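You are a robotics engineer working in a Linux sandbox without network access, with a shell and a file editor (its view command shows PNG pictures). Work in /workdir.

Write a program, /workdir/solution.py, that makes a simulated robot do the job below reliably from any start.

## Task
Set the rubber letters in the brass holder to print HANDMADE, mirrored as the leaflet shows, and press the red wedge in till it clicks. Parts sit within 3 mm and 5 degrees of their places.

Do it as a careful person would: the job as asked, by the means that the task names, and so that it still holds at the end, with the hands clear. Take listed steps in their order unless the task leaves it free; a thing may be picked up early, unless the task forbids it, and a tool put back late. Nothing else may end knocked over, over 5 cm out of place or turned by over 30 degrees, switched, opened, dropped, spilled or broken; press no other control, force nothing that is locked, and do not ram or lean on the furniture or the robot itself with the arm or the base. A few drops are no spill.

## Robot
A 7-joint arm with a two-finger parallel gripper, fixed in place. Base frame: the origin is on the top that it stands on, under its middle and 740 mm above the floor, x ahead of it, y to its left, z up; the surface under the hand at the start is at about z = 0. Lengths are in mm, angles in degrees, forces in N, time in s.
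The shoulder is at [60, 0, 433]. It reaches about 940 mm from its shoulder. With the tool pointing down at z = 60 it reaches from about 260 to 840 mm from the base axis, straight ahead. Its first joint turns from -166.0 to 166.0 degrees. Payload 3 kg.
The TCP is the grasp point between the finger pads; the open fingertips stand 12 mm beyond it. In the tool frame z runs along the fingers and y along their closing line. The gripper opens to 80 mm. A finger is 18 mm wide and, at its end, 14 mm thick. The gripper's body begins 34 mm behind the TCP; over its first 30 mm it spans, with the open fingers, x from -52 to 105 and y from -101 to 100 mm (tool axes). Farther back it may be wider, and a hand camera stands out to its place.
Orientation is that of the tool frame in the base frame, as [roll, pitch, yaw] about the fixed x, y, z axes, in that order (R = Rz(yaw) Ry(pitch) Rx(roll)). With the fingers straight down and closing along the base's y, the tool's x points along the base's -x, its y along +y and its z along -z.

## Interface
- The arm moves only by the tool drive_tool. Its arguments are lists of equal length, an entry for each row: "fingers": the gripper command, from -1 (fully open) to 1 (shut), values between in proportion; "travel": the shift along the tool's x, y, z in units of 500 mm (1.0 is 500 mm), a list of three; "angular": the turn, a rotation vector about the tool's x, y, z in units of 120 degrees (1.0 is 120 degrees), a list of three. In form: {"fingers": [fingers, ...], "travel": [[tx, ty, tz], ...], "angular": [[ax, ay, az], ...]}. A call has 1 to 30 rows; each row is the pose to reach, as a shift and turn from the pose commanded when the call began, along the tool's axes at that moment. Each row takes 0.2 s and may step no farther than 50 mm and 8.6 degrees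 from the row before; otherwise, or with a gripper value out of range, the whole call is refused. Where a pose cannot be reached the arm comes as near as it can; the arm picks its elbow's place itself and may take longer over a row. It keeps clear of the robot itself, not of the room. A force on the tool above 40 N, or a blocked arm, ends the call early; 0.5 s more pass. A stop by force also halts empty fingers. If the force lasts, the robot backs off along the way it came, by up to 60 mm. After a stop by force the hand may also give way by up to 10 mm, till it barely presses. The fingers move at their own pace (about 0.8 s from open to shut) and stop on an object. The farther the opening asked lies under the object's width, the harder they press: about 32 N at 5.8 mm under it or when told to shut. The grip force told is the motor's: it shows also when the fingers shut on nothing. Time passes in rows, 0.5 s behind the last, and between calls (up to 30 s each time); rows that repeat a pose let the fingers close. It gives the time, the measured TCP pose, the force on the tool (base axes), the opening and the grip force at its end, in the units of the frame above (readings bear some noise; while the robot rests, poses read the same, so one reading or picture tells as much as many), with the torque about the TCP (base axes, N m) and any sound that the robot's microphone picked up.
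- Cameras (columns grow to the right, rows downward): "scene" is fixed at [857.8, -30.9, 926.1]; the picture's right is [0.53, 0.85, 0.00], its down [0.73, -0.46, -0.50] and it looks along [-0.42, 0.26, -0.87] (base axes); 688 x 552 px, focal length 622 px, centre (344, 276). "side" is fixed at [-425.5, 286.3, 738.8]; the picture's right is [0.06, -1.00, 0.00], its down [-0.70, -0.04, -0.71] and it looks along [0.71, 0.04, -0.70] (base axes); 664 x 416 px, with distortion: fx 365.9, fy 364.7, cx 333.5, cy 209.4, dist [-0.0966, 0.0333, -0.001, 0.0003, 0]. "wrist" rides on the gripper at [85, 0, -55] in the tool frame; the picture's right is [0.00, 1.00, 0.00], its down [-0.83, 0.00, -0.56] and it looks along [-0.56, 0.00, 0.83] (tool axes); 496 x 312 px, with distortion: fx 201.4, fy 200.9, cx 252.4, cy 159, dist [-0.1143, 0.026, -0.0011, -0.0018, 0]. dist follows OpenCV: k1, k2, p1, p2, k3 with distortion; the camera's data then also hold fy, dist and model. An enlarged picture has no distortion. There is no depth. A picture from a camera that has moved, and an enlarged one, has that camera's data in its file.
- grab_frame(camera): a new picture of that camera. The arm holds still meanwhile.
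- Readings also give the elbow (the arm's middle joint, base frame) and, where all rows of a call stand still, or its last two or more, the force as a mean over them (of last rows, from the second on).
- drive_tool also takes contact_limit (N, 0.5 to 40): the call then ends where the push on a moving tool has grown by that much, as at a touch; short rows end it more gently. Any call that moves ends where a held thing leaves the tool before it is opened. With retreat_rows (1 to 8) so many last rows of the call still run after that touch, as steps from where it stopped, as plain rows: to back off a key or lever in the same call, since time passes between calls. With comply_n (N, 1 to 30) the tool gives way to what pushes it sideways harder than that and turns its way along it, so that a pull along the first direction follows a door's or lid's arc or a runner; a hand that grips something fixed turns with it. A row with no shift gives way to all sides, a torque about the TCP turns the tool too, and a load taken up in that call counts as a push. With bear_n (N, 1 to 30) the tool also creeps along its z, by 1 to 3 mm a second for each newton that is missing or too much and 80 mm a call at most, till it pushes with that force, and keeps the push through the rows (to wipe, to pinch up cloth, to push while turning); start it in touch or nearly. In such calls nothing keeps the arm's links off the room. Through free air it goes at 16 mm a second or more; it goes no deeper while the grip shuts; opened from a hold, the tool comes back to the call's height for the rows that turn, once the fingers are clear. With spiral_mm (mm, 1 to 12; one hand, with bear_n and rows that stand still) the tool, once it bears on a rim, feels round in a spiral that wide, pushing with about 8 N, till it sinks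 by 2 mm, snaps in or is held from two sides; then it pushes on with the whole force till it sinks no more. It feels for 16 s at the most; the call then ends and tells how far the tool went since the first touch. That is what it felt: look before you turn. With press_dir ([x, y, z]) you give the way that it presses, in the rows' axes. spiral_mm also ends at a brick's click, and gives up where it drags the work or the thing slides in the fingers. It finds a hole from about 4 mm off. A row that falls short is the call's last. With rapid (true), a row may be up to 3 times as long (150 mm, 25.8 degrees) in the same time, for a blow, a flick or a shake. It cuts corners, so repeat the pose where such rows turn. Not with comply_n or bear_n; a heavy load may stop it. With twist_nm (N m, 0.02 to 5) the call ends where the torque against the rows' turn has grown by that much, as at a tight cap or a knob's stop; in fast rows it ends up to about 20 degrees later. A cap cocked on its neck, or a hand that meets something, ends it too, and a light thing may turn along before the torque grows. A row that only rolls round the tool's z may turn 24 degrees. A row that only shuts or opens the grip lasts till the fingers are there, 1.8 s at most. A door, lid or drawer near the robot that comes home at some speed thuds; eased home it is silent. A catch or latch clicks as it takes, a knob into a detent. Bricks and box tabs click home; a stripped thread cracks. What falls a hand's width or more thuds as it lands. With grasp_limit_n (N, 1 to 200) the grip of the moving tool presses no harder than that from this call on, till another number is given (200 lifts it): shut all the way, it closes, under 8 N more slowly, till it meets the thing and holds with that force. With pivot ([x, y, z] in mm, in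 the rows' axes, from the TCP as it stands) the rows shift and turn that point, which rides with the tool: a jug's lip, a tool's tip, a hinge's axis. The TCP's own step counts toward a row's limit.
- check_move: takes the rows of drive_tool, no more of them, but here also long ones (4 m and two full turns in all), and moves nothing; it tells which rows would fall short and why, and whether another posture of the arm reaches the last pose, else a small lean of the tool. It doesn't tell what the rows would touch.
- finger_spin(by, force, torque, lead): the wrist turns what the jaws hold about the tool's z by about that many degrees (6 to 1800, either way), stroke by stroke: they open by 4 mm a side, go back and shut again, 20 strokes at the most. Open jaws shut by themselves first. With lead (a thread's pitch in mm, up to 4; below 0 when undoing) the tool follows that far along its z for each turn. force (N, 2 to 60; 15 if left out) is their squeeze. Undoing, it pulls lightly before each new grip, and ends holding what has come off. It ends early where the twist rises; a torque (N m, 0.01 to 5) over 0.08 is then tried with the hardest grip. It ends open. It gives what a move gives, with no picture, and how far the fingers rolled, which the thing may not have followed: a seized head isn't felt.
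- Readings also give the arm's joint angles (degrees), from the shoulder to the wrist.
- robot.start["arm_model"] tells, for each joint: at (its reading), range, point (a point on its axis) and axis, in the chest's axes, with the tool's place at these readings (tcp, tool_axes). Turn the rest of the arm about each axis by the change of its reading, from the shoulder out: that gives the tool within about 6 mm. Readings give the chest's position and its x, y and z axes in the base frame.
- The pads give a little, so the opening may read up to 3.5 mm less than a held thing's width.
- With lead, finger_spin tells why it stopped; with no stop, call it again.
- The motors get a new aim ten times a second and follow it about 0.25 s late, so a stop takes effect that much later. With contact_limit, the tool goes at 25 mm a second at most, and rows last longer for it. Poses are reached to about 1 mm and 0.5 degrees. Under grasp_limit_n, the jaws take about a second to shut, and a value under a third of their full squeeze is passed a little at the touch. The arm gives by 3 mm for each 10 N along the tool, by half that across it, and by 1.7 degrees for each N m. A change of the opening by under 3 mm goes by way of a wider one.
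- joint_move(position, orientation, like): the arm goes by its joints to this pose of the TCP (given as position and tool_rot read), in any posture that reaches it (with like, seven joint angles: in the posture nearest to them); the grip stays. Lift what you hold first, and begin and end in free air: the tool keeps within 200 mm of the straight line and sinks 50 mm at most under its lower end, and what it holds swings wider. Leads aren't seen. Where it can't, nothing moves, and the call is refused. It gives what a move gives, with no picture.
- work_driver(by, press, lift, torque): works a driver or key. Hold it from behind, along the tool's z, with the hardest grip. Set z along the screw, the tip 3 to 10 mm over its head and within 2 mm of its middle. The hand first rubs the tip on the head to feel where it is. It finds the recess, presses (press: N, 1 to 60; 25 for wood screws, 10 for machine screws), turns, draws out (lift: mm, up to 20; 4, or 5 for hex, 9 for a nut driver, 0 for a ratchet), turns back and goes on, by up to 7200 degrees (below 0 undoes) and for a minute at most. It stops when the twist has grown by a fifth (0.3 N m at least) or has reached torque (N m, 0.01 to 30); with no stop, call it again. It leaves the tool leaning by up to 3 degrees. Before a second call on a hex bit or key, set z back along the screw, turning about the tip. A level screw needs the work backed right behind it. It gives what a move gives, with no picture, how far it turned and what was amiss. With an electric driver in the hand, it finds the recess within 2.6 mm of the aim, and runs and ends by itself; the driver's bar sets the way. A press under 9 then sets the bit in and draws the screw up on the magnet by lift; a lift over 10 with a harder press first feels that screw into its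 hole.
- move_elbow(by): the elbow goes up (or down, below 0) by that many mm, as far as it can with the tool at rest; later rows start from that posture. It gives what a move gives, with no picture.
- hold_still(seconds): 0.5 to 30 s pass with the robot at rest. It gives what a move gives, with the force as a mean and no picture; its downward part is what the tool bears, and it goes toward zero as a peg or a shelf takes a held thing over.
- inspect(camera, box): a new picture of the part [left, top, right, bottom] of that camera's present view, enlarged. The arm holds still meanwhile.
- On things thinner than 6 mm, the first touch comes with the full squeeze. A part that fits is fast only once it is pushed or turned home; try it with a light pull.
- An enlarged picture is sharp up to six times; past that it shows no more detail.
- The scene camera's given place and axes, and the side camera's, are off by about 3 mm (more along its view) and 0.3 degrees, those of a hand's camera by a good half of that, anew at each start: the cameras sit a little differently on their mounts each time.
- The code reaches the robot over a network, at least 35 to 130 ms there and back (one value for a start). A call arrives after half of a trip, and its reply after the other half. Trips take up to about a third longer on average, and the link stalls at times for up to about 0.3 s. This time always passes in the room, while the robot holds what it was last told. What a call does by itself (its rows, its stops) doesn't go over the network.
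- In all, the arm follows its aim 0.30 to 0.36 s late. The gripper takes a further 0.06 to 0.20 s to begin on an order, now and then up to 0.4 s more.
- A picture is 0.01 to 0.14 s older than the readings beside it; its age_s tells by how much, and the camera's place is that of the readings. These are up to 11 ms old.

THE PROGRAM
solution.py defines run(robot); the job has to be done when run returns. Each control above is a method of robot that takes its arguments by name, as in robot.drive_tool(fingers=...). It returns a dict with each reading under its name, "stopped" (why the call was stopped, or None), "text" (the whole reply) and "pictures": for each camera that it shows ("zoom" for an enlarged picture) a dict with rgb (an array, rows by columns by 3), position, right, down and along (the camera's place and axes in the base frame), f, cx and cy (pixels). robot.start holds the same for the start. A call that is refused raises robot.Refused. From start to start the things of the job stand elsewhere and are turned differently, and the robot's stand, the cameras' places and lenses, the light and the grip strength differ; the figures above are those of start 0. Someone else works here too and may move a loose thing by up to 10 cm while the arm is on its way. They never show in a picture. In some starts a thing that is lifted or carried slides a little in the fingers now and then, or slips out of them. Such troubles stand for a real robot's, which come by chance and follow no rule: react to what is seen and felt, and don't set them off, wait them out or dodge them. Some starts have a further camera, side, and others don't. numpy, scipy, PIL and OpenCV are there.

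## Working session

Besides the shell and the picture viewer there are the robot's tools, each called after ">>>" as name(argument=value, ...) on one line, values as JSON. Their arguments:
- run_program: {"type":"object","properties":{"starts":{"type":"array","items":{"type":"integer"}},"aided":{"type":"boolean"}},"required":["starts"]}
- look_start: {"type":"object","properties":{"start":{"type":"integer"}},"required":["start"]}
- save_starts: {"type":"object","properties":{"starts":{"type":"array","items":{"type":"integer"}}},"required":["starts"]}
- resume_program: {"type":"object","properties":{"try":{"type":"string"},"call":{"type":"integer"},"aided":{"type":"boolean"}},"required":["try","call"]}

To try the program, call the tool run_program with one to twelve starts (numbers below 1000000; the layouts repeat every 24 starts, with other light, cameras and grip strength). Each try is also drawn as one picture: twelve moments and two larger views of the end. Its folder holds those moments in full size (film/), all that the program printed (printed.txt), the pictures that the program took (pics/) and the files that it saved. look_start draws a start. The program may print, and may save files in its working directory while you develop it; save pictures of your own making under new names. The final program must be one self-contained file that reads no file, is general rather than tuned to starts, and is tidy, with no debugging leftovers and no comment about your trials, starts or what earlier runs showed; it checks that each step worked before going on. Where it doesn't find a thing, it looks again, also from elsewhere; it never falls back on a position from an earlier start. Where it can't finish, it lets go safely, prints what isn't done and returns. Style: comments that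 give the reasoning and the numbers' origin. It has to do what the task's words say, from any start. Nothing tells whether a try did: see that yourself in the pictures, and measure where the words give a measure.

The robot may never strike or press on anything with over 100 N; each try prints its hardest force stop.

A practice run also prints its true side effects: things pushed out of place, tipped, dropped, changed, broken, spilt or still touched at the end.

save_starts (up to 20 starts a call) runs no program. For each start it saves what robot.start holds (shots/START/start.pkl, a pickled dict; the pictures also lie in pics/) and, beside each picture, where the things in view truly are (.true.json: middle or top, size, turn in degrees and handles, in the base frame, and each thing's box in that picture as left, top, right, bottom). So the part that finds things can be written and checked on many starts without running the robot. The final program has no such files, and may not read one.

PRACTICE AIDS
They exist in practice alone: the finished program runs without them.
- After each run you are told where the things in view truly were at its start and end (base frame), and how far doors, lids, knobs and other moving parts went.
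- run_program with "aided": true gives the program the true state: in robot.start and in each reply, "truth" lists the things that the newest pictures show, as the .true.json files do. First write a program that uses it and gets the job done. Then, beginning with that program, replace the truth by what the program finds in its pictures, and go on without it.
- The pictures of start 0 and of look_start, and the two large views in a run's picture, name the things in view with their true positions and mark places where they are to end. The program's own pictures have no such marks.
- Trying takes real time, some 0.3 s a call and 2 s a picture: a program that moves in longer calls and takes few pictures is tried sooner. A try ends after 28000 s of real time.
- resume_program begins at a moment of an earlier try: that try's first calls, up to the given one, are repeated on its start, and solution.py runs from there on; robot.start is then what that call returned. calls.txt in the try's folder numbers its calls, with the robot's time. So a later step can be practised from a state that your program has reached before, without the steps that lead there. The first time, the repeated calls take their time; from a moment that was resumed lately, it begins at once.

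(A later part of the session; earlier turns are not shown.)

```bash
cd /workdir; cat src/30_fit.py src/40_parts.py
```

```text
# ---------------------------------------------------------------------------------------------
# Fitting solid models to the edges in pictures
# ---------------------------------------------------------------------------------------------

class Shape:
    """Convex parts, and outlines drawn on them, as points along their edges.

    An outline is a closed polygon with the normal of the face that bears it.
    """

    def __init__(self, parts, outlines=(), pitch=1.5):
        self.vertices = np.vstack(parts)
        self.half = np.abs(self.vertices).max(0)
        self.planes, lines = [], []
        for part in parts:
            planes = np.unique(ConvexHull(part).equations.round(5), axis=0)
            self.planes.append(planes)
            on_plane = np.abs(part @ planes[:, :3].T + planes[:, 3]) < 1e-2
            for a, b in itertools.combinations(range(len(part)), 2):
                normals = planes[on_plane[a] & on_plane[b], :3]
                if len(normals) == 2:
                    lines.append((part[a], part[b], *normals))
        for polygon, normal in outlines:
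            lines += [(a, b, normal, normal) for a, b in zip(polygon, np.roll(polygon, -1, 0))]
        rows = []
        for a, b, first, second in lines:
            count = int(round(length(b - a) / pitch))
            rows += [(a + (b - a) * (k + 0.5) / count, (b - a) / length(b - a), first, second)
                     for k in range(count)]
        self.points, self.along, *self.normals = np.array(rows, float).transpose(1, 0, 2)

    def hides(self, eye, points):
        """Whether the shape is between an eye and each point, all in its own frame."""
        hidden = np.zeros(len(points), bool)
        for planes in self.planes:
            start = points @ planes[:, :3].T + planes[:, 3] + 0.15  # a point on a face is not hidden by it
            rate = (eye - points) @ planes[:, :3].T
            cross = -start / np.where(np.abs(rate) < 1e-9, 1e-9, rate)
            enter = np.where(rate < 0, cross, 0).max(1).clip(0)
            hidden |= enter < np.where(rate >= 0, cross, 1).min(1).clip(None, 1)
        return hidden

    def edges(self, view, T, bold=False):
        """The edge points that a view shows, with their normals in the picture.

        Soft creases between two faces that are both in view are left out: they hardly show.
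        The bold edges are the outer contour and the outlines.
        """
        eye = apply(inverse(T), view.eye)
        first, second = (((eye - self.points) * normal).sum(1) > 0 for normal in self.normals)
        bend = (self.normals[0] * self.normals[1]).sum(1)
        keep = (first | second) & ~(first & second & (bend > 0.5) & (bend < 0.999))
        keep &= ~self.hides(eye, self.points) & view.shows(apply(T, self.points), 3)
        if bold:
            behind = self.points + (self.points - eye)
            keep &= (bend > 0.999) | ((first ^ second) & ~self.hides(eye, behind))
        keep[keep] = ~hidden(view.screens, view.eye, apply(T, self.points[keep]))
        points = self.points[keep]
        along = view.project(apply(T, points + 0.2 * self.along[keep])) - view.project(apply(T, points))
        return points, along[:, ::-1] * (1, -1) / (length(along)[:, None] + 1e-9)


def tints(rgb):
    """Red over blue and red over green, as logarithms, which a shadow hardly changes."""
    logs = np.log(rgb + 8)
    return logs[..., :1] - logs[..., 2:0:-1]


def find_edges(view, pixels, normals, reach, by_tint):
    """For each point, the offset along its normal of the likeliest edge, and that edge's contrast.

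    Tint alone passes over shadows and highlights; plain colours place an edge without bias.
    """
    sigma = max(0.8, reach / 7)
    offsets = np.linspace(-reach - sigma, reach + sigma, 41)
    profile = sample(blur(view.rgb, sigma), pixels[:, None] + offsets[:, None] * normals[:, None])
    if by_tint:
        profile = 0.5 * tints(profile)
    else:
        profile = profile @ np.array([[0.25, 0.25, 0.25], [1.2, 0, -1.2], [1.2, -1.2, 0]]).T
        profile /= profile[..., :1].mean(1, keepdims=True) + 20
    slope = length(np.gradient(profile, offsets, axis=1)) * sigma
    peak = (slope[:, 1:-1] >= slope[:, :-2]) & (slope[:, 1:-1] > slope[:, 2:])
    best = (peak * np.sqrt(slope[:, 1:-1]) * np.exp(-0.7 * (offsets[1:-1] / reach) ** 2)).argmax(1)
    rows = np.arange(len(pixels))
    before, at, after = (slope[rows, best + k] for k in range(3))
    between = np.clip(0.5 * (after - before) / (2 * at - before - after + 1e-9), -0.5, 0.5)
    return offsets[best + 1] + between * (offsets[1] - offsets[0]), at * peak[rows, best]


def fit(views, shape, T, spread, axes=np.eye(3), reaches=(3, 2, 1.2, 0.8, 0.6), mount=None):
    """Moves a shape till its edges lie on those in the views; gives its pose and the share that do.

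    The spread says how far it may be from T: three shifts and three turns along the given axes.
    Each round looks for edges within one of the reaches; the wide ones use only the bold edges and
    tint, so as not to catch on a parallel edge nearby. With a mount, the hand camera's place is
    solved for too and given as a third result.
    """
    frame = pose(T[:3, 3], axes)
    # The hand camera is said to be off by about 1.7 mm and 0.17 degrees.
    spread = np.array([*spread, *([2, 2, 2, 0.2, 0.2, 0.2] if mount is not None else [])], float)
    state = np.r_[np.zeros(6), step_of(mount) if mount is not None else []]

    def placed(state):
        if mount is not None:
            for view in views:
                view.pose = view.told @ nudge(state[6:])
        return frame @ nudge(state) @ inverse(frame) @ T

    def across(state):
        """Where each edge point lies along its normal, in mm."""
        now = placed(state)
        return np.concatenate([(view.project(apply(now, points)) * normals).sum(1) / scale
                               for view, points, normals, scale in seen])

    share = 0.0
    for reach in reaches:
        now, seen, offsets, contrast = placed(state), [], [], []
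        for view in views:
            points, normals = shape.edges(view, now, bold=reach > 1.5)
            if len(points):
                scale = view.scale(apply(now, points.mean(0)))
                found = find_edges(view, view.project(apply(now, points)), normals, max(reach * scale, 2),
                                   by_tint=reach > 1.5)
                seen.append((view, points, normals, scale))
                offsets.append(found[0] / scale)
                contrast.append(found[1])
        if sum(map(len, offsets)) < 20:
            share = 0.0
            break
        offsets, contrast, here = np.concatenate(offsets), np.concatenate(contrast), across(state)
        slopes = np.array([across(state + 0.01 * unit) - here for unit in np.eye(len(state))]).T / 0.01
        # Sensor noise gives contrasts up to about 0.015. An edge point counts as good to 0.4 mm,
        # more than its own noise, as neighbours err alike.
        trust, step = np.clip((contrast - 0.012) / 0.04, 0, 1), np.zeros(len(state))
        for _ in range(5):
            weights = trust / (1 + ((offsets - slopes @ step) / (0.35 * reach)) ** 2) ** 2 / 0.4 ** 2
            step = np.linalg.solve(slopes.T * weights @ slopes + np.diag(spread ** -2),
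                                   slopes.T @ (weights * offsets) - state / spread ** 2)
        state = state + step
        share = np.mean(np.exp(-((offsets - slopes @ step) / 0.3) ** 2) * (contrast > 0.02))
    return (placed(state), share) + ((nudge(state[6:]),) if mount is not None else ())



def warmth(view):
    """How much warmer than the bench each pixel is: the fingers 0.15, rubber 0.3, wood 0.5, brass 0.9.

    The grey bench is the coldest thing that fills much of a picture, so it gives the camera's cast.
    """
    tint = tints(blur(view.rgb, 0.8))[..., 0]
    return tint - np.percentile(tint[view.rgb.any(-1)], 20)


def match(view, shape, poses, radius, normal=UP):
    """Slides a shape's picture over a view, for poses about one point, in a plane through each.

    Gives scores (up to 1) and poses, the best first. Half of a score is for edges that run as the
    shape's do, half for a warm inside with a cold rim.
    """
    centre, size = poses[0][:3, 3], length(shape.half)
    scale = 6.4 / np.sqrt(size)  # coarse enough that an edge 5 degrees askew still counts
    half, slide = int(1.25 * size * scale) + 5, int(radius * scale)
    part = view.around(centre, scale, half + slide)
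    seen = cv2.erode(part.rgb.any(-1).astype(np.uint8), np.ones((5, 5), np.uint8)) > 0
    if not seen.any():
        return []
    pixels = np.dstack(np.meshgrid(*map(np.arange, part.size)))
    known = hidden(view.screens, part.eye, part.on_plane(pixels, np.zeros(3)), 0.5)
    colours = blur(np.dstack([0.4 * np.log(part.rgb.mean(-1) + 12), tints(part.rgb)]), 0.9)
    down, right = np.gradient(colours, axis=(0, 1))
    # Doubled angles make the two signs of a slope alike. Slopes of 0.03 a pixel are clear edges.
    runs = np.dstack([(right ** 2 - down ** 2).sum(-1), 2 * (right * down).sum(-1)])
    runs /= length(runs)[..., None] + 0.03 ** 2
    field = np.dstack([runs * seen[..., None], np.clip((warmth(part) - 0.18) / 0.08, -1, 1) * seen * ~known])
    far = np.hypot(*np.ogrid[-slide:slide + 1, -slide:slide + 1]) > slide
    bare, found = copy.copy(part), []
    bare.screens = []
    for T in poses:
        points, normals = shape.edges(bare, T)
        column, row = (bare.project(apply(T, points)) - slide).round().astype(int).clip(0, 2 * half).T
        template = np.zeros((2 * half + 1, 2 * half + 1, 3), np.float32)
        template[row, column, :2] = np.c_[normals[:, 0] ** 2 - normals[:, 1] ** 2, 2 * normals.prod(1)]
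        template /= 2 * max(len(set(zip(row, column))), 1)
        inside = np.zeros(template.shape[:2], np.uint8)
        hull = cv2.convexHull((bare.project(apply(T, shape.vertices)) - slide).round().astype(np.int32))
        cv2.fillConvexPoly(inside, hull, 1)
        rim = cv2.dilate(inside, np.ones((9, 9), np.uint8)) - inside
        template[..., 2] = inside / (4.0 * inside.sum() + 1) - rim / (4.0 * rim.sum() + 1)
        scores = cv2.matchTemplate(field.astype(np.float32), template, cv2.TM_CCORR) - far
        _, score, _, offset = cv2.minMaxLoc(scores)
        at = part.on_plane(part.project(T[:3, 3]) + offset - slide, T[:3, 3], normal)
        found.append((score, pose(at, T[:3, :3])))
    return sorted(found, key=lambda entry: -entry[0])

# ---------------------------------------------------------------------------------------------
# The parts, as measured in enlarged pictures, and how they are found and read
# ---------------------------------------------------------------------------------------------

def rectangle(half_x, half_y, z):
    return np.array([(-half_x, -half_y, z), (half_x, -half_y, z), (half_x, half_y, z), (-half_x, half_y, z)])


def seam(half_x, half_y, z):
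    """A line round a block, as an outline on each of its sides."""
    ring = rectangle(half_x, half_y, z)
    return [(ring[[k, (k + 1) % 4]], normal)
            for k, normal in enumerate([(0, -1, 0), (1, 0, 0), (0, 1, 0), (-1, 0, 0)])]


# The holder's origin is under its middle and its x points to the red mark. A piece's origin is its
# middle, and in its place its axes are the holder's: a letter has its rubber at +z and its label
# at -y, the wedge has its tip at -z and its slope at +x.
MARK = rectangle(4, 6, 25.1) + (91.7, 0, 0)
HOLDER = Shape([corners((-100.3, -22, 1), (100.3, 22, 8)), corners((-97, -18.9, 8), (97, 18.9, 25))],
               [(MARK, UP)], pitch=3)
HOLDER_BOXES = [box(np.eye(4), low, high) for low, high in [
    ((-100, -22, 0), (100, 22, 8.5)), ((-97, -19, 8), (97, -10.4, 25)), ((-97, 10.4, 8), (97, 19, 25)),
    ((-97, -19, 8), (-88.5, 19, 25)), ((88, -19, 8), (97, 19, 25))]]
LETTER = Shape([np.vstack([corners((-10, -10, -17), (10, 10, 14)), rectangle(9, 9, -18)]),
                corners((-9.6, -9.6, 14), (9.6, 9.6, 16.5))], seam(10, 10, 14))
WEDGE = Shape([np.vstack([corners((-7.5, -9.9, 3), (7.5, 9.9, 22)), rectangle(4.15, 9.9, -22) - (3.35, 0, 0)])],
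              seam(7.5, 9.9, 3))

# The leaflet's steps, from the holder's plain end: HANDMADE reads mirrored from above. The channel's
# floor is 9 mm up, it begins 88.5 mm from the middle, and the letters are 20 mm wide.
STEPS = [(name, shift(-78.5 + 20 * k, 0, 27)) for k, name in enumerate("EDAMDNAH")]
STEPS.append(("wedge", shift(79.5, 0, 31)))

# The faces that a piece can rest on, each with the turn after which it looks the same.
RESTS = {LETTER: [(np.eye(4), 90), (turn("y", 90), 360), (turn("y", 180), 90)],
         WEDGE: [(turn(axis, angle), 360) for axis, angle in
                 [("y", 0), ("y", -90), ("y", 75), ("y", 180), ("x", 90), ("x", -90)]]}

# The middle lines of the letters' strokes as they show on the rubber, mirrored. O, R, S and T are
# the spare letters in the boards.
GLYPHS = {
    "A": [[(-5, -7.5), (0, 7.5), (5, -7.5)], [(-3, -2.4), (3, -2.4)]],
    "D": [[(4.6, 5.7), (0, 5.7), (-3, 4.5), (-4.9, 1.5), (-4.9, -1.5), (-3, -4.6), (0, -5.8), (4.6, -5.8),
           (4.6, 5.7)]],
    "E": [[(-7, 5.7), (4.3, 5.7), (4.3, -5.7), (-7, -5.7)], [(-4.6, 0), (4.3, 0)]],
    "H": [[(-4.7, -8), (-4.7, 8)], [(4.7, -8), (4.7, 8)], [(-4.7, 0), (4.7, 0)]],
    "M": [[(-5.1, -8), (-5.1, 7), (-3.8, 7), (0, -7), (3.8, 7), (5.1, 7), (5.1, -8)]],
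    "N": [[(-4.8, 8), (-4.8, -7), (-4, -7), (4, 7), (4.8, 7), (4.8, -8)]],
    "O": [[(4.9 * np.cos(a), 5.9 * np.sin(a)) for a in np.linspace(0, 2 * np.pi, 17)]],
    "R": [[(4.3, -8), (4.3, 5.6), (-2.5, 5.6), (-4.6, 3.5), (-4.6, 1.3), (-2.5, -0.7), (4.3, -0.7)],
          [(-1.5, -1), (-5.5, -7.5)]],
    "S": [[(-4.2, 3.3), (-2.8, 5.2), (0, 5.8), (3, 5.2), (4.2, 3), (2.8, 1), (-2.8, -1), (-4.6, -3.3),
           (-3, -5.5), (0, -5.9), (3, -5.4), (4.8, -3)]],
    "T": [[(-7, 5.7), (7, 5.7)], [(0, 5.7), (0, -8)]]}
# The rubber's face, and the label, which is 0.62 times as large and not mirrored.
TYPE_FACE = shift(z=17.2)
LABEL_FACE = shift(0, -10, 6.5) @ turn("x", 90) @ np.diag([-0.62, 0.62, 1, 1])
# The turns that leave a letter's block looking the same: the last four swap head and foot.
BLOCK_TURNS = [turn("x", flip) @ turn("z", roll) for flip in (0, 180) for roll in range(0, 360, 90)]


def ink_of(brightness):
    """Strokes, on cells of 0.5 mm, freed of the shading."""
    return blur(brightness, 7) - blur(brightness, 1)


def glyph_ink(strokes):
    """A glyph on 37 x 37 cells. It is 13.2 x 14.4 mm, with strokes 3.2 mm wide."""
    paper = np.ones((185, 185), np.float32)
    cv2.polylines(paper, [(np.array(line) * 10 + 92).round().astype(np.int32) for line in strokes], False, 0, 32)
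    paper = np.pad(paper[20:165, 26:159], ((20, 20), (26, 26)), constant_values=1)
    return ink_of(cv2.resize(paper, (37, 37), interpolation=cv2.INTER_AREA))[2:-2, 2:-2]


GLYPH_INKS = [glyph_ink(strokes) for strokes in GLYPHS.values()]


def face_votes(views, face):
    """How much a face speaks for each glyph: from -0.4 if it is bare to 0.6, and 0 if it is unseen."""
    votes, weights = np.zeros(len(GLYPHS)), 0.0
    for view in views:
        sight = view.eye - face[:3, 3]
        slant, spots = sight @ face[:3, 2] / length(sight), apply(face, rectangle(7, 7, 0.5))
        if slant > 0.3 and view.shows(spots).all() and not hidden(view.screens, view.eye, spots).any():
            sharp = blur(np.log(view.rgb[..., 0] + 12), 0.15 * view.scale(face[:3, 3]))
            ink = ink_of(view.flatten(sharp, face @ shift(-9, -9), 0.5, (37, 37)))
            # Wood grain and noise are far fainter than print, and must not count as much.
            clear = np.clip(ink[4:-4, 4:-4].std() / 0.06, 0, 1)
            scores = [cv2.matchTemplate(ink, glyph, cv2.TM_CCOEFF_NORMED).max() for glyph in GLYPH_INKS]
            votes += slant ** 2 * (clear * np.array(scores) - 0.4)
            weights += slant ** 2
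    return votes / max(weights, 0.2)


def redness(view, points):
    """Red over green at these points: 0.25 on wood and brass, 0.6 and more on red."""
    return tints(sample(blur(view.rgb, 1), view.project(points)[None]))[0, :, 1]


def in_view(view, shape, T):
    """The share of a shape that a view shows."""
    spots = apply(T, shape.vertices * 0.7)
    return (view.shows(spots) & ~hidden(view.screens, view.eye, spots)).mean()


# Of a piece's edges, 0.8 to 0.95 fit where it truly is, and mostly under 0.65 in a wrong pose.
GOOD_FIT = 0.7


def candidates(view, near, radius, levels=(3,)):
    """Shapes and poses of a piece that may rest near a point, on one of these levels; the best first."""
    grid = np.mgrid[-radius:radius:2.0, -radius:radius:2.0, 0:1].reshape(3, -1).T + near
    red = (redness(view, grid) > 0.48).sum() > 20  # 80 mm2, a quarter of the wedge's end
    found = []
    for shape, level in itertools.product([LETTER, WEDGE] if red else [LETTER], levels):
        poses, tried = [], []
        for rest, period in RESTS[shape]:
            at = view.on_plane(view.project(near), UP * (level - apply(rest, shape.vertices)[:, 2].min()))
            poses += [pose(at) @ turn("z", yaw) @ rest for yaw in range(0, period, 10)]
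        for _, T in match(view, shape, poses, radius):
            if len(tried) < 5 and all(apart(T, other)[0] > 5 or apart(T, other)[1] > 15 for other in tried):
                tried.append(T)
                T, share = fit_piece([view], shape, T)
                if (np.median(redness(view, apply(T, shape.vertices * 0.5))) > 0.45) == (shape is WEDGE):
                    found.append((share * min(1, in_view(view, shape, T) / 0.6), shape, T))
    return sorted(found, key=lambda entry: -entry[0])


def fit_piece(views, shape, T):
    """Fits a piece flat on a face, or leaning if that is clearly better. A board lifts it by 6 mm."""
    flat = fit(views, shape, T, (4, 4, 3, 0.7, 0.7, 8), reaches=(2.5, 1.6, 1, 0.7, 0.5))
    if flat[1] > 0.8:
        return flat
    leaning = fit(views, shape, flat[0], (4, 4, 4, 15, 15, 10), reaches=(4, 3, 2.5, 1.6, 1, 0.7, 0.5))
    return leaning if leaning[1] > flat[1] + 0.1 else flat


class Piece:
    """A letter or the wedge, with the pictures taken of it where it is now."""

    def __init__(self, shape, T, view):
        self.shape, self.pose, self.views = shape, T, [view]
        self.name, self.oriented, self.studied = None, False, False
        self.read()

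    @property
    def centre(self):
        return self.pose[:3, 3]

    @property
    def box(self):
        return self.pose, self.shape.half

    @property
    def level(self):
        """The height of what it rests on."""
        return max(apply(self.pose, self.shape.vertices)[:, 2].min(), 0.0)

    def read(self):
        """Tells the letter and turns its pose to suit. Only the label tells which way up H and N are,
        and only a look at its profile makes sure of the wedge."""
        if self.shape is WEDGE:
            sights = [(view.eye - self.centre) / length(view.eye - self.centre) for view in self.views]
            self.name, self.oriented = "wedge", np.abs(np.array(sights) @ self.pose[:3, 1]).max() > 0.4
            return
        votes = np.array([face_votes(self.views, self.pose @ block @ TYPE_FACE)
                          + 0.5 * face_votes(self.views, self.pose @ block @ LABEL_FACE) for block in BLOCK_TURNS])
        votes[0] += 0.015  # a tie leaves the pose as it is
        block, glyph = np.unravel_index(votes.argmax(), votes.shape)
        best = votes[block, glyph]
        self.pose = self.pose @ BLOCK_TURNS[block]
        named = best > 0.2 and best - np.delete(votes, glyph, 1).max() > 0.06
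        self.name = list(GLYPHS)[glyph] if named else None
        self.oriented = named and best - np.delete(votes[:, glyph], block).max() > 0.08

    def add(self, view):
        """Refits the piece with one more view; false if that doesn't show it."""
        found = [entry for entry in candidates(view, self.centre, 12, (self.level,)) if entry[1] is self.shape]
        own = fit_piece([view], self.shape, self.pose)
        # Its pose so far wins a tie with the same block in other axes.
        options = [(own[1], own[0], 0.03)] + [(share, T, 0) for share, _, T in found[:2]]
        for views in (self.views[-2:] + [view], [view]):  # the older views are void if it was shifted
            fits = [(*fit_piece(views, self.shape, T), bonus) for share, T, bonus in options if share > GOOD_FIT - 0.1]
            if fits:
                T, share, _ = max(fits, key=lambda entry: entry[1] + entry[2])
                if share > max(option[0] for option in options) - 0.2 and share > GOOD_FIT - 0.1:
                    self.pose, self.views = T, (self.views + [view] if len(views) > 1 else views)
                    self.read()
                    return True
        return False


def match_holder(view, near, radius, yaws):
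    """The holder's rough pose near a point, with either end as its x, and its score."""
    score, T = 0.0, pose(near * (1, 1, 0))
    for reach in (radius, 25):  # once more from where it was found, as the perspective there differs
        found = match(view, HOLDER, [pose(T[:3, 3]) @ turn("z", yaw) for yaw in yaws], reach)
        score, T = found[0] if found else (0.0, T)
    return T, score


def fit_holder(views, T, mount=None):
    return fit(views, HOLDER, T, (4, 4, 0.01, 0.01, 0.01, 3), reaches=(7, 5, 3, 2, 1.4, 1, 0.8, 0.6), mount=mount)


def mark_seen(view, T):
    """Whether the red mark is where a pose of the holder has it."""
    spots = apply(T, np.mgrid[87:97:2.0, -5:6:2.0, 25:26].reshape(3, -1).T)
    spots = spots[view.shows(spots) & ~hidden(view.screens, view.eye, spots)]
    return len(spots) > 10 and (redness(view, spots) > 0.45).mean() > 0.25
```

```bash
cd /workdir; cat src/50_arm.py
```

```text
# ---------------------------------------------------------------------------------------------
# The arm, the hand and what they must keep clear of
# ---------------------------------------------------------------------------------------------

def skin(low, high, pitch):
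    """Points all over the faces of a box."""
    axes = [np.linspace(a, b, max(2, int(np.ceil((b - a) / pitch)) + 1)) for a, b in zip(low, high)]
    points = np.array(list(itertools.product(*axes)))
    return points[(np.isclose(points, low) | np.isclose(points, high)).any(1)]


# The robot's own stand, measured in rectified pictures: the raised plate, its foot, the post on it
# and the arm's first links.
PLATE = box(np.eye(4), (-200, -130, 74), (150, 210, 101))
STAND = [PLATE, box(np.eye(4), (-90, -95, 0), (120, 95, 75)),
         box(np.eye(4), (-210, 120, 100), (-120, 210, 1100)),
         box(np.eye(4), (-95, -95, 100), (135, 95, 480))]

# The hand in the tool frame. Its body is 34 mm behind the TCP and widens towards the wrist; the
# camera is a 26 mm cube on a stalk, and a black box sits opposite. The sizes are the robot's data,
# refined by pictures and by touching the bench with the hand tilted.
CAMERA = shift(85, 0, -55) @ turn("y", -34.3) @ turn("z", 90)
HAND = np.vstack([skin((-22, -102, -60), (22, 102, -34), 15), skin((-33, -105, -150), (33, 105, -70), 22),
                  skin((-52, -21, -90), (-22, 21, -43), 15),
                  apply(CAMERA, skin((-13, -13, -26), (13, 13, 0), 13)),
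                  np.linspace((35, 0, -100), (90, 0, -66), 5)])
# A finger, from the middle of its pad: the tip, and the link that slants out to the hand.
FINGERTIP = 12
FINGER = [((-9, 0, -8), (9, 14, FINGERTIP)), ((-11, 3, -40), (11, 27, -14))]


def finger_points(opening):
    one = np.vstack([skin(*FINGER[0], 5), skin(*FINGER[1], 12)]) + (0, opening / 2, 0)
    return np.vstack([one, one * (1, -1, 1)])


def hand_boxes(opening):
    """What of the hand is in the camera's view."""
    sides = [turn("z", angle) @ shift(y=opening / 2) for angle in (0, 180)]
    parts = FINGER + [((-10, 2, -16), (10, 18, -6))]
    return [box(side, *part) for side in sides for part in parts] + [box(np.eye(4), (-23, -102, -60), (23, 102, -34))]


def riding(tools, points):
    """Points of the tool frame, for each of several tool poses."""
    return points @ tools[:, :3, :3].transpose(0, 2, 1) + tools[:, None, :3, 3]


def least_gap(spots, obstacles, cap=60.0):
    """For each set of points, their least distance from the obstacles, up to a cap."""
    low, high = spots.min(1), spots.max(1)
    gaps = np.full(len(spots), cap)
    for middle, half in obstacles:
        extent = np.abs(middle[:3, :3]) @ half
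        near = length(np.maximum(np.maximum(low - middle[:3, 3], middle[:3, 3] - high) - extent, 0)) < gaps
        near |= gaps <= 0
        if near.any():
            gaps[near] = np.minimum(gaps[near], gap_to((middle, half), spots[near]).min(1))
    return gaps


def tool_down(yaw, tilt=0.0):
    """The tool's turn with its camera towards yaw; a tilt above 0 lifts the camera."""
    return turn("z", yaw) @ turn("x", 180) @ turn("y", tilt)


class Kinematics:
    """The arm's model from robot.start, for many postures at once."""

    def __init__(self, start):
        model, chest = start["arm_model"], np.array(start["chest position"], float)
        self.zero = np.array(model["at"], float)
        self.points = np.array(model["point"], float) + chest
        self.axes = np.array(model["axis"], float)
        self.axes /= length(self.axes)[:, None]
        self.tool = pose(np.array(model["tcp"]) + chest, np.array(model["tool_axes"], float).T)
        # 6 degrees of each range are kept for corrections; the elbow stays well short of stretched.
        self.low, self.high = (np.array(model["range"], float) + (6, -6)).T
        self.low[3] = 38

    def forward(self, joints):
        """Tool poses, and each joint's point and axis."""
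        joints = np.atleast_2d(joints)
        chain = np.tile(np.eye(4), (len(joints), 1, 1))
        link, points, axes = chain.copy(), [], []
        for point, axis, angle in zip(self.points, self.axes, (joints - self.zero).T):
            points.append(chain[:, :3, :3] @ point + chain[:, :3, 3])
            axes.append(chain[:, :3, :3] @ axis)
            link[:, :3, :3] = Rotation.from_rotvec(np.outer(angle, axis), degrees=True).as_matrix()
            link[:, :3, 3] = point - link[:, :3, :3] @ point
            chain = chain @ link
        return chain @ self.tool, np.stack(points, 1), np.stack(axes, 1)

    def solve(self, goals):
        """Postures for tool poses, and whether each was reached.

        The elbow is up if it can be. Close to the base only a wrist turned aside reaches down.
        """
        goals = np.reshape(goals, (-1, 4, 4))
        joints, reached = np.zeros((len(goals), 7)), np.zeros(len(goals), bool)
        bearing = heading((goals[:, :3, 3] - self.points[0]).T)
        for aside in (0, 70, -70):
            if not reached.all():
                seeds = np.tile([0.0, 30, 0, 120, aside, 25, 0], (len(goals), 1))
                seeds[:, 0] = bearing
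                seeds[:, 6] = (bearing - aside - heading(goals[:, :3, 1].T) + 90 + 225) % 360 - 225
                rest = ~reached
                joints[rest], reached[rest] = self.follow(goals[rest], seeds[rest], 30)
        return joints, reached

    def follow(self, goals, seeds, rounds=12):
        """Postures for tool poses near the given postures, and whether each was reached."""
        goals = np.reshape(goals, (-1, 4, 4))
        joints = np.array(np.broadcast_to(seeds, (len(goals), 7)), float)
        for count in range(rounds):
            joints = np.clip(joints, self.low, self.high)
            tools, points, axes = self.forward(joints)
            # A lever of 300 mm makes shifts and turns (in radians) comparable.
            turns = goals[:, :3, :3] @ tools[:, :3, :3].transpose(0, 2, 1)
            error = np.hstack([(goals - tools)[:, :3, 3] / 300, Rotation.from_matrix(turns).as_rotvec()])
            slope = np.concatenate([np.cross(axes, tools[:, None, :3, 3] - points) / 300, axes], 2)
            # The spare joint goes to keeping the elbow up and all joints off their ends.
            pull = np.clip(joints, self.low + 12, self.high - 12) - joints - joints * (0, 0, 0.2, 0, 0.02, 0, 0)
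            pull = np.radians(pull) * (count < rounds - 12)
            for _ in range(2):
                solver = slope @ np.linalg.inv(slope.transpose(0, 2, 1) @ slope + 1e-3 * np.eye(6))
                step = pull + np.einsum("nij,nj->ni", solver, error - np.einsum("nij,ni->nj", slope, pull))
                slope[np.where(step < 0, joints <= self.low, joints >= self.high)] = 0
            joints = joints + np.degrees(step / np.maximum(1, np.abs(step).max(1, keepdims=True) / 0.3))
        joints = np.clip(joints, self.low, self.high)
        return joints, (length(error) < 0.003) & (np.abs(joints[:, 2]) < 45)

    def strain(self, joints):
        """A cost for postures with the elbow or the wrist turned aside, or a joint near its end."""
        to_end = np.minimum(joints - self.low, self.high - joints)
        return np.abs(joints) @ (0, 0, 0.3, 0, 0.08, 0, 0) + np.maximum(10 - to_end, 0).sum(-1)

    def balls(self, joints):
        """Balls that cover the wrist and the forearm: their middles and radii."""
        tools, points, axes = self.forward(joints)
        elbow, wrist, across = points[:, 3], points[:, 5], axes[:, 5]
        middles = [tools[:, :3, 3] - back * tools[:, :3, 2] for back in (150, 200, 245)]
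        middles += [wrist + side * across for side in (-55, 0, 55)]
        middles += [wrist + share * (elbow - wrist) for share in (0.33, 0.66, 1.0)]
        return np.stack(middles, 1), np.array([52, 52, 52, 65, 65, 65, 100, 85, 100])


class Room:
    """The stand, the leaflet, and the walls and the shelf, which the leaflet's frame gives."""

    def __init__(self, kinematics, leaflet):
        self.kinematics, self.leaflet = kinematics, leaflet
        self.sheet = box(leaflet @ turn("x", SHEET_SLOPE), (-SHEET_WIDTH / 2 - 3, -5, -STAND_DEPTH),
                         (SHEET_WIDTH / 2 + 3, SHEET_HEIGHT + 3, 6))
        # The bench ends at walls 200 mm behind the leaflet's edge and 750 mm to its right, and a shelf
        # on brackets is 590 mm above it. The leaflet stands up to 4 degrees askew, hence the margins.
        self.screens = STAND + [self.sheet]
        self.walls = [self.sheet, box(leaflet, (-2000, 170, 0), (2000, 600, 2000)),
                      box(leaflet, (710, -2000, 0), (1200, 600, 2000)),
                      box(leaflet, (-2000, -50, 570), (2000, 600, 900)),
                      box(leaflet, (-2000, 30, 490), (2000, 600, 600))]

    def on_bench(self, points, border=0):
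        local = apply(inverse(self.leaflet), points)
        return ((np.abs(local[..., 0]) < 700 - border) & (local[..., 1] > -560 + border)
                & (local[..., 1] < 160 - border))

    def arm_gap(self, joints):
        middles, radii = self.kinematics.balls(joints)
        gaps = [gap_to(obstacle, middles) for obstacle in self.walls + STAND[:3]] + [middles[..., 2]]
        column = gap_to(STAND[3], middles[:, :6]) - radii[:6]
        return np.minimum((np.min(gaps, 0) - radii).min(1), column.min(1))

    def free_gap(self, joints, body):
        """The room that postures leave on all sides, with all loose things counted 55 mm high."""
        tools = self.kinematics.forward(joints)[0]
        floor = box(np.eye(4), (-3000, -3000, -500), (3000, 3000, 55))
        spots = riding(tools, np.vstack([HAND, body]))
        return np.minimum(least_gap(spots, self.walls + STAND + [floor]), self.arm_gap(joints))


class Stuck(Exception):
    """A step cannot be done."""


class Arm:
    """The robot's controls, in terms of poses."""

    def __init__(self, robot):
        self.robot, self.kinematics = robot, Kinematics(robot.start)
        self.room = None
        self.reply, self.opening_asked = robot.start, 80.0
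        self.load = None  # the box of what is held, in the tool frame
        self.mount, self.sounds = np.eye(4), []
        self.lens = View(robot.start["pictures"]["wrist"])

    @property
    def tool(self):
        angles = Rotation.from_euler("xyz", self.reply["tool_rot"], degrees=True)
        return pose(self.reply["position"], angles.as_matrix())

    @property
    def joints(self):
        return np.array(self.reply["joint angles"], float)

    def call(self, control, **arguments):
        """Works a control and keeps its readings; false if it was refused or stopped."""
        try:
            self.reply = control(**arguments)
        except self.robot.Refused:
            return False
        self.sounds += [line for line in self.reply["text"].splitlines() if line.startswith("heard")]
        return not self.reply["stopped"]

    def drive(self, steps, **options):
        """One call of drive_tool; each row is a shift and a rotation vector in the tool's axes."""
        steps = np.atleast_2d(steps).astype(float)
        return self.call(self.robot.drive_tool, fingers=[float(1 - self.opening_asked / 40)] * len(steps),
                         travel=(steps[:, :3] / 500).tolist(), angular=(steps[:, 3:] / 120).tolist(), **options)

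    def move(self, goal, row=25.0, **options):
        """A straight move in rows of that length; false if it was stopped on the way."""
        while True:
            step = step_of(inverse(self.tool) @ goal)
            rows = int(max(1, np.ceil(length(step[:3]) / row), np.ceil(length(step[3:]) / 6)))
            if not self.drive(np.outer(np.arange(1, min(rows, 30) + 1) / rows, step), **options):
                return False
            if rows <= 30:
                return True

    def settle(self, goal, within=0.35):
        """Trims the pose. The joints have about 0.5 mm of play, so full corrections would overshoot."""
        for _ in range(5):
            step = step_of(inverse(self.tool) @ goal)
            if length(step[:2]) < within and abs(step[2]) < 2 * within and length(step[3:]) < 0.5:
                break
            self.drive(step * (0.6 if length(step[:3]) < 2 else 1.0))

    def grip(self, opening):
        self.opening_asked = float(np.clip(opening, 0, 80))
        self.drive(np.zeros(6))
        self.drive(np.zeros((2, 6)))
        return self.reply["opening"]

    def body(self):
        """Points on the fingers and on what they hold."""
        fingers = finger_points(self.reply["opening"])
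        if self.load is None:
            return fingers
        return np.vstack([fingers, apply(self.load[0], skin(-self.load[1], self.load[1], 10))])

    def route(self, end):
        """Postures that lead to a posture through free air, or None."""
        begin, body = self.joints, self.body()
        ends = self.kinematics.forward([begin, end])[0][:, :3, 3]
        end_gaps = self.room.free_gap(np.array([begin, end]), body)

        def free(a, b):
            line = np.linspace(a, b, int(np.abs(b - a).max() / 3) + 3)
            spots = self.kinematics.forward(line)[0][:, :3, 3]
            # What slips out over the plate or beyond the bench would be out of reach.
            beyond = (gap_to(PLATE, spots * (1, 1, 0) + 90 * UP) < 0) | ~self.room.on_bench(spots)
            if self.load is not None and beyond[1:].any():
                return False
            # An end of the way may itself be tight, as next to the plate; from there it has to open up.
            wanted = (end_gaps - 3 + 0.06 * length(spots[:, None] - ends)).min(1).clip(None, 20)
            return (self.room.free_gap(line, body) > wanted).all()

        if free(begin, end):
            return [end]
        # Detours: over each end, higher and at a middling distance from the shoulder.
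        shoulder = self.kinematics.points[0] * (1, 1, 0)

        def over(joints):
            tool = self.kinematics.forward(joints)[0][0]
            out = (tool[:3, 3] - shoulder) * (1, 1, 0)
            goals = [pose(shoulder + out / length(out) * radius + (0, 0, z)) @ tool_down(heading(out) + 180)
                     for z in (160, 240, 320) for radius in (np.clip(length(out), 330, 620), 400, 320)]
            upright, reached = self.kinematics.solve(goals)
            upright = upright[reached]
            turned = upright.copy()
            turned[:, 6] = joints[6]
            lifted, reached = self.kinematics.follow([shift(z=z) @ tool for z in (50, 110, 200)], joints)
            return [joints] + [q for q in [*lifted[reached], *turned, *upright] if free(joints, q)]

        pairs = itertools.product(over(begin), over(end))
        for a, b in sorted(pairs, key=lambda p: length(p[0] - begin) + length(p[1] - p[0]) + length(end - p[1])):
            if free(a, b):
                return [q for q in (a, b) if q is not begin and q is not end] + [end]
        return None

    def travel(self, end):
        """Goes to a posture through free air; false if there is no way or the move was stopped."""
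        way = self.route(end)
        for target in way or []:
            begin = self.joints
            # Short legs keep the arm on the line in joint space that was checked.
            legs = int(np.ceil(max(np.abs(target - begin)[:6].max() / 40, abs(target - begin)[6] / 120, 1)))
            for joints in np.linspace(begin, target, legs + 1)[1:]:
                tool = self.kinematics.forward(joints)[0][0]
                angles = Rotation.from_matrix(tool[:3, :3]).as_euler("xyz", degrees=True)
                if not self.call(self.robot.joint_move, position=tool[:3, 3].tolist(),
                                 orientation=angles.tolist(), like=joints.tolist()):
                    return False
        return way is not None

    def look_from(self, point, distance, elevations, azimuths=range(0, 360, 20)):
        """Takes the hand camera to the nearest free place that has the point in plain view."""
        goals, costs = [], []
        for azimuth, (rank, elevation), aside, farther in itertools.product(
                azimuths, enumerate(elevations), (0, -20), (1, 1.3)):
            eye = apply(turn("z", azimuth) @ turn("y", -elevation), (distance * farther, 0, 0)) + point
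            # With the tool straight down the camera looks down at 56 degrees.
            goals.append(pose(eye) @ tool_down(azimuth, elevation - 56 + aside) @ pose(-CAMERA[:3, 3]))
            costs.append(60 * rank + 200 * (farther - 1))
        goals = np.array(goals)
        joints, good = self.kinematics.solve(goals)
        good &= self.room.free_gap(joints, self.body()) > 12
        good &= ~hidden(self.room.screens, (goals @ CAMERA)[:, :3, 3], np.asarray(point, float), 2)
        costs = np.array(costs) + length((joints - self.joints) * (1, 1, 1, 1, 1, 1, 0.5))
        order = np.argsort(costs)
        return any(self.travel(joints[i]) for i in order[good[order]][:4])

    def camera(self):
        """The hand camera as it stands now, for aiming."""
        self.lens.pose = self.tool @ CAMERA @ self.mount
        return self.lens

    def view(self, picture):
        view = View(picture, self.mount)
        riders = hand_boxes(self.reply["opening"]) + ([] if self.load is None else [self.load])
        view.screens = moved(self.tool, riders) + (self.room.screens if self.room else [])
        return view

    def frame(self):
        return self.view(self.robot.grab_frame(camera="wrist")["pictures"]["wrist"])

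    def zoom(self, points, border):
        """An enlarged picture of these points, with that many mm round them; None if out of view."""
        lens, points = self.camera(), np.atleast_2d(points)
        if not lens.shows(points.mean(0), 4):
            return None
        rays = apply(inverse(lens.pose), points)
        pixels = cv2.projectPoints(rays, np.zeros(3), np.zeros(3), lens.K, lens.dist)[0][:, 0]
        half = (pixels.max(0) - pixels.min(0)) / 2 + border * lens.scale(points.mean(0))
        half = lens.size * np.clip((half / lens.size).max(), 1 / 12, 0.49)  # sharp up to six times
        middle = np.clip((pixels.max(0) + pixels.min(0)) / 2, half, lens.size - half)
        edges = [int(round(value)) for value in (*(middle - half), *(middle + half))]
        return self.view(self.robot.inspect(camera="wrist", box=edges)["pictures"]["zoom"])
```

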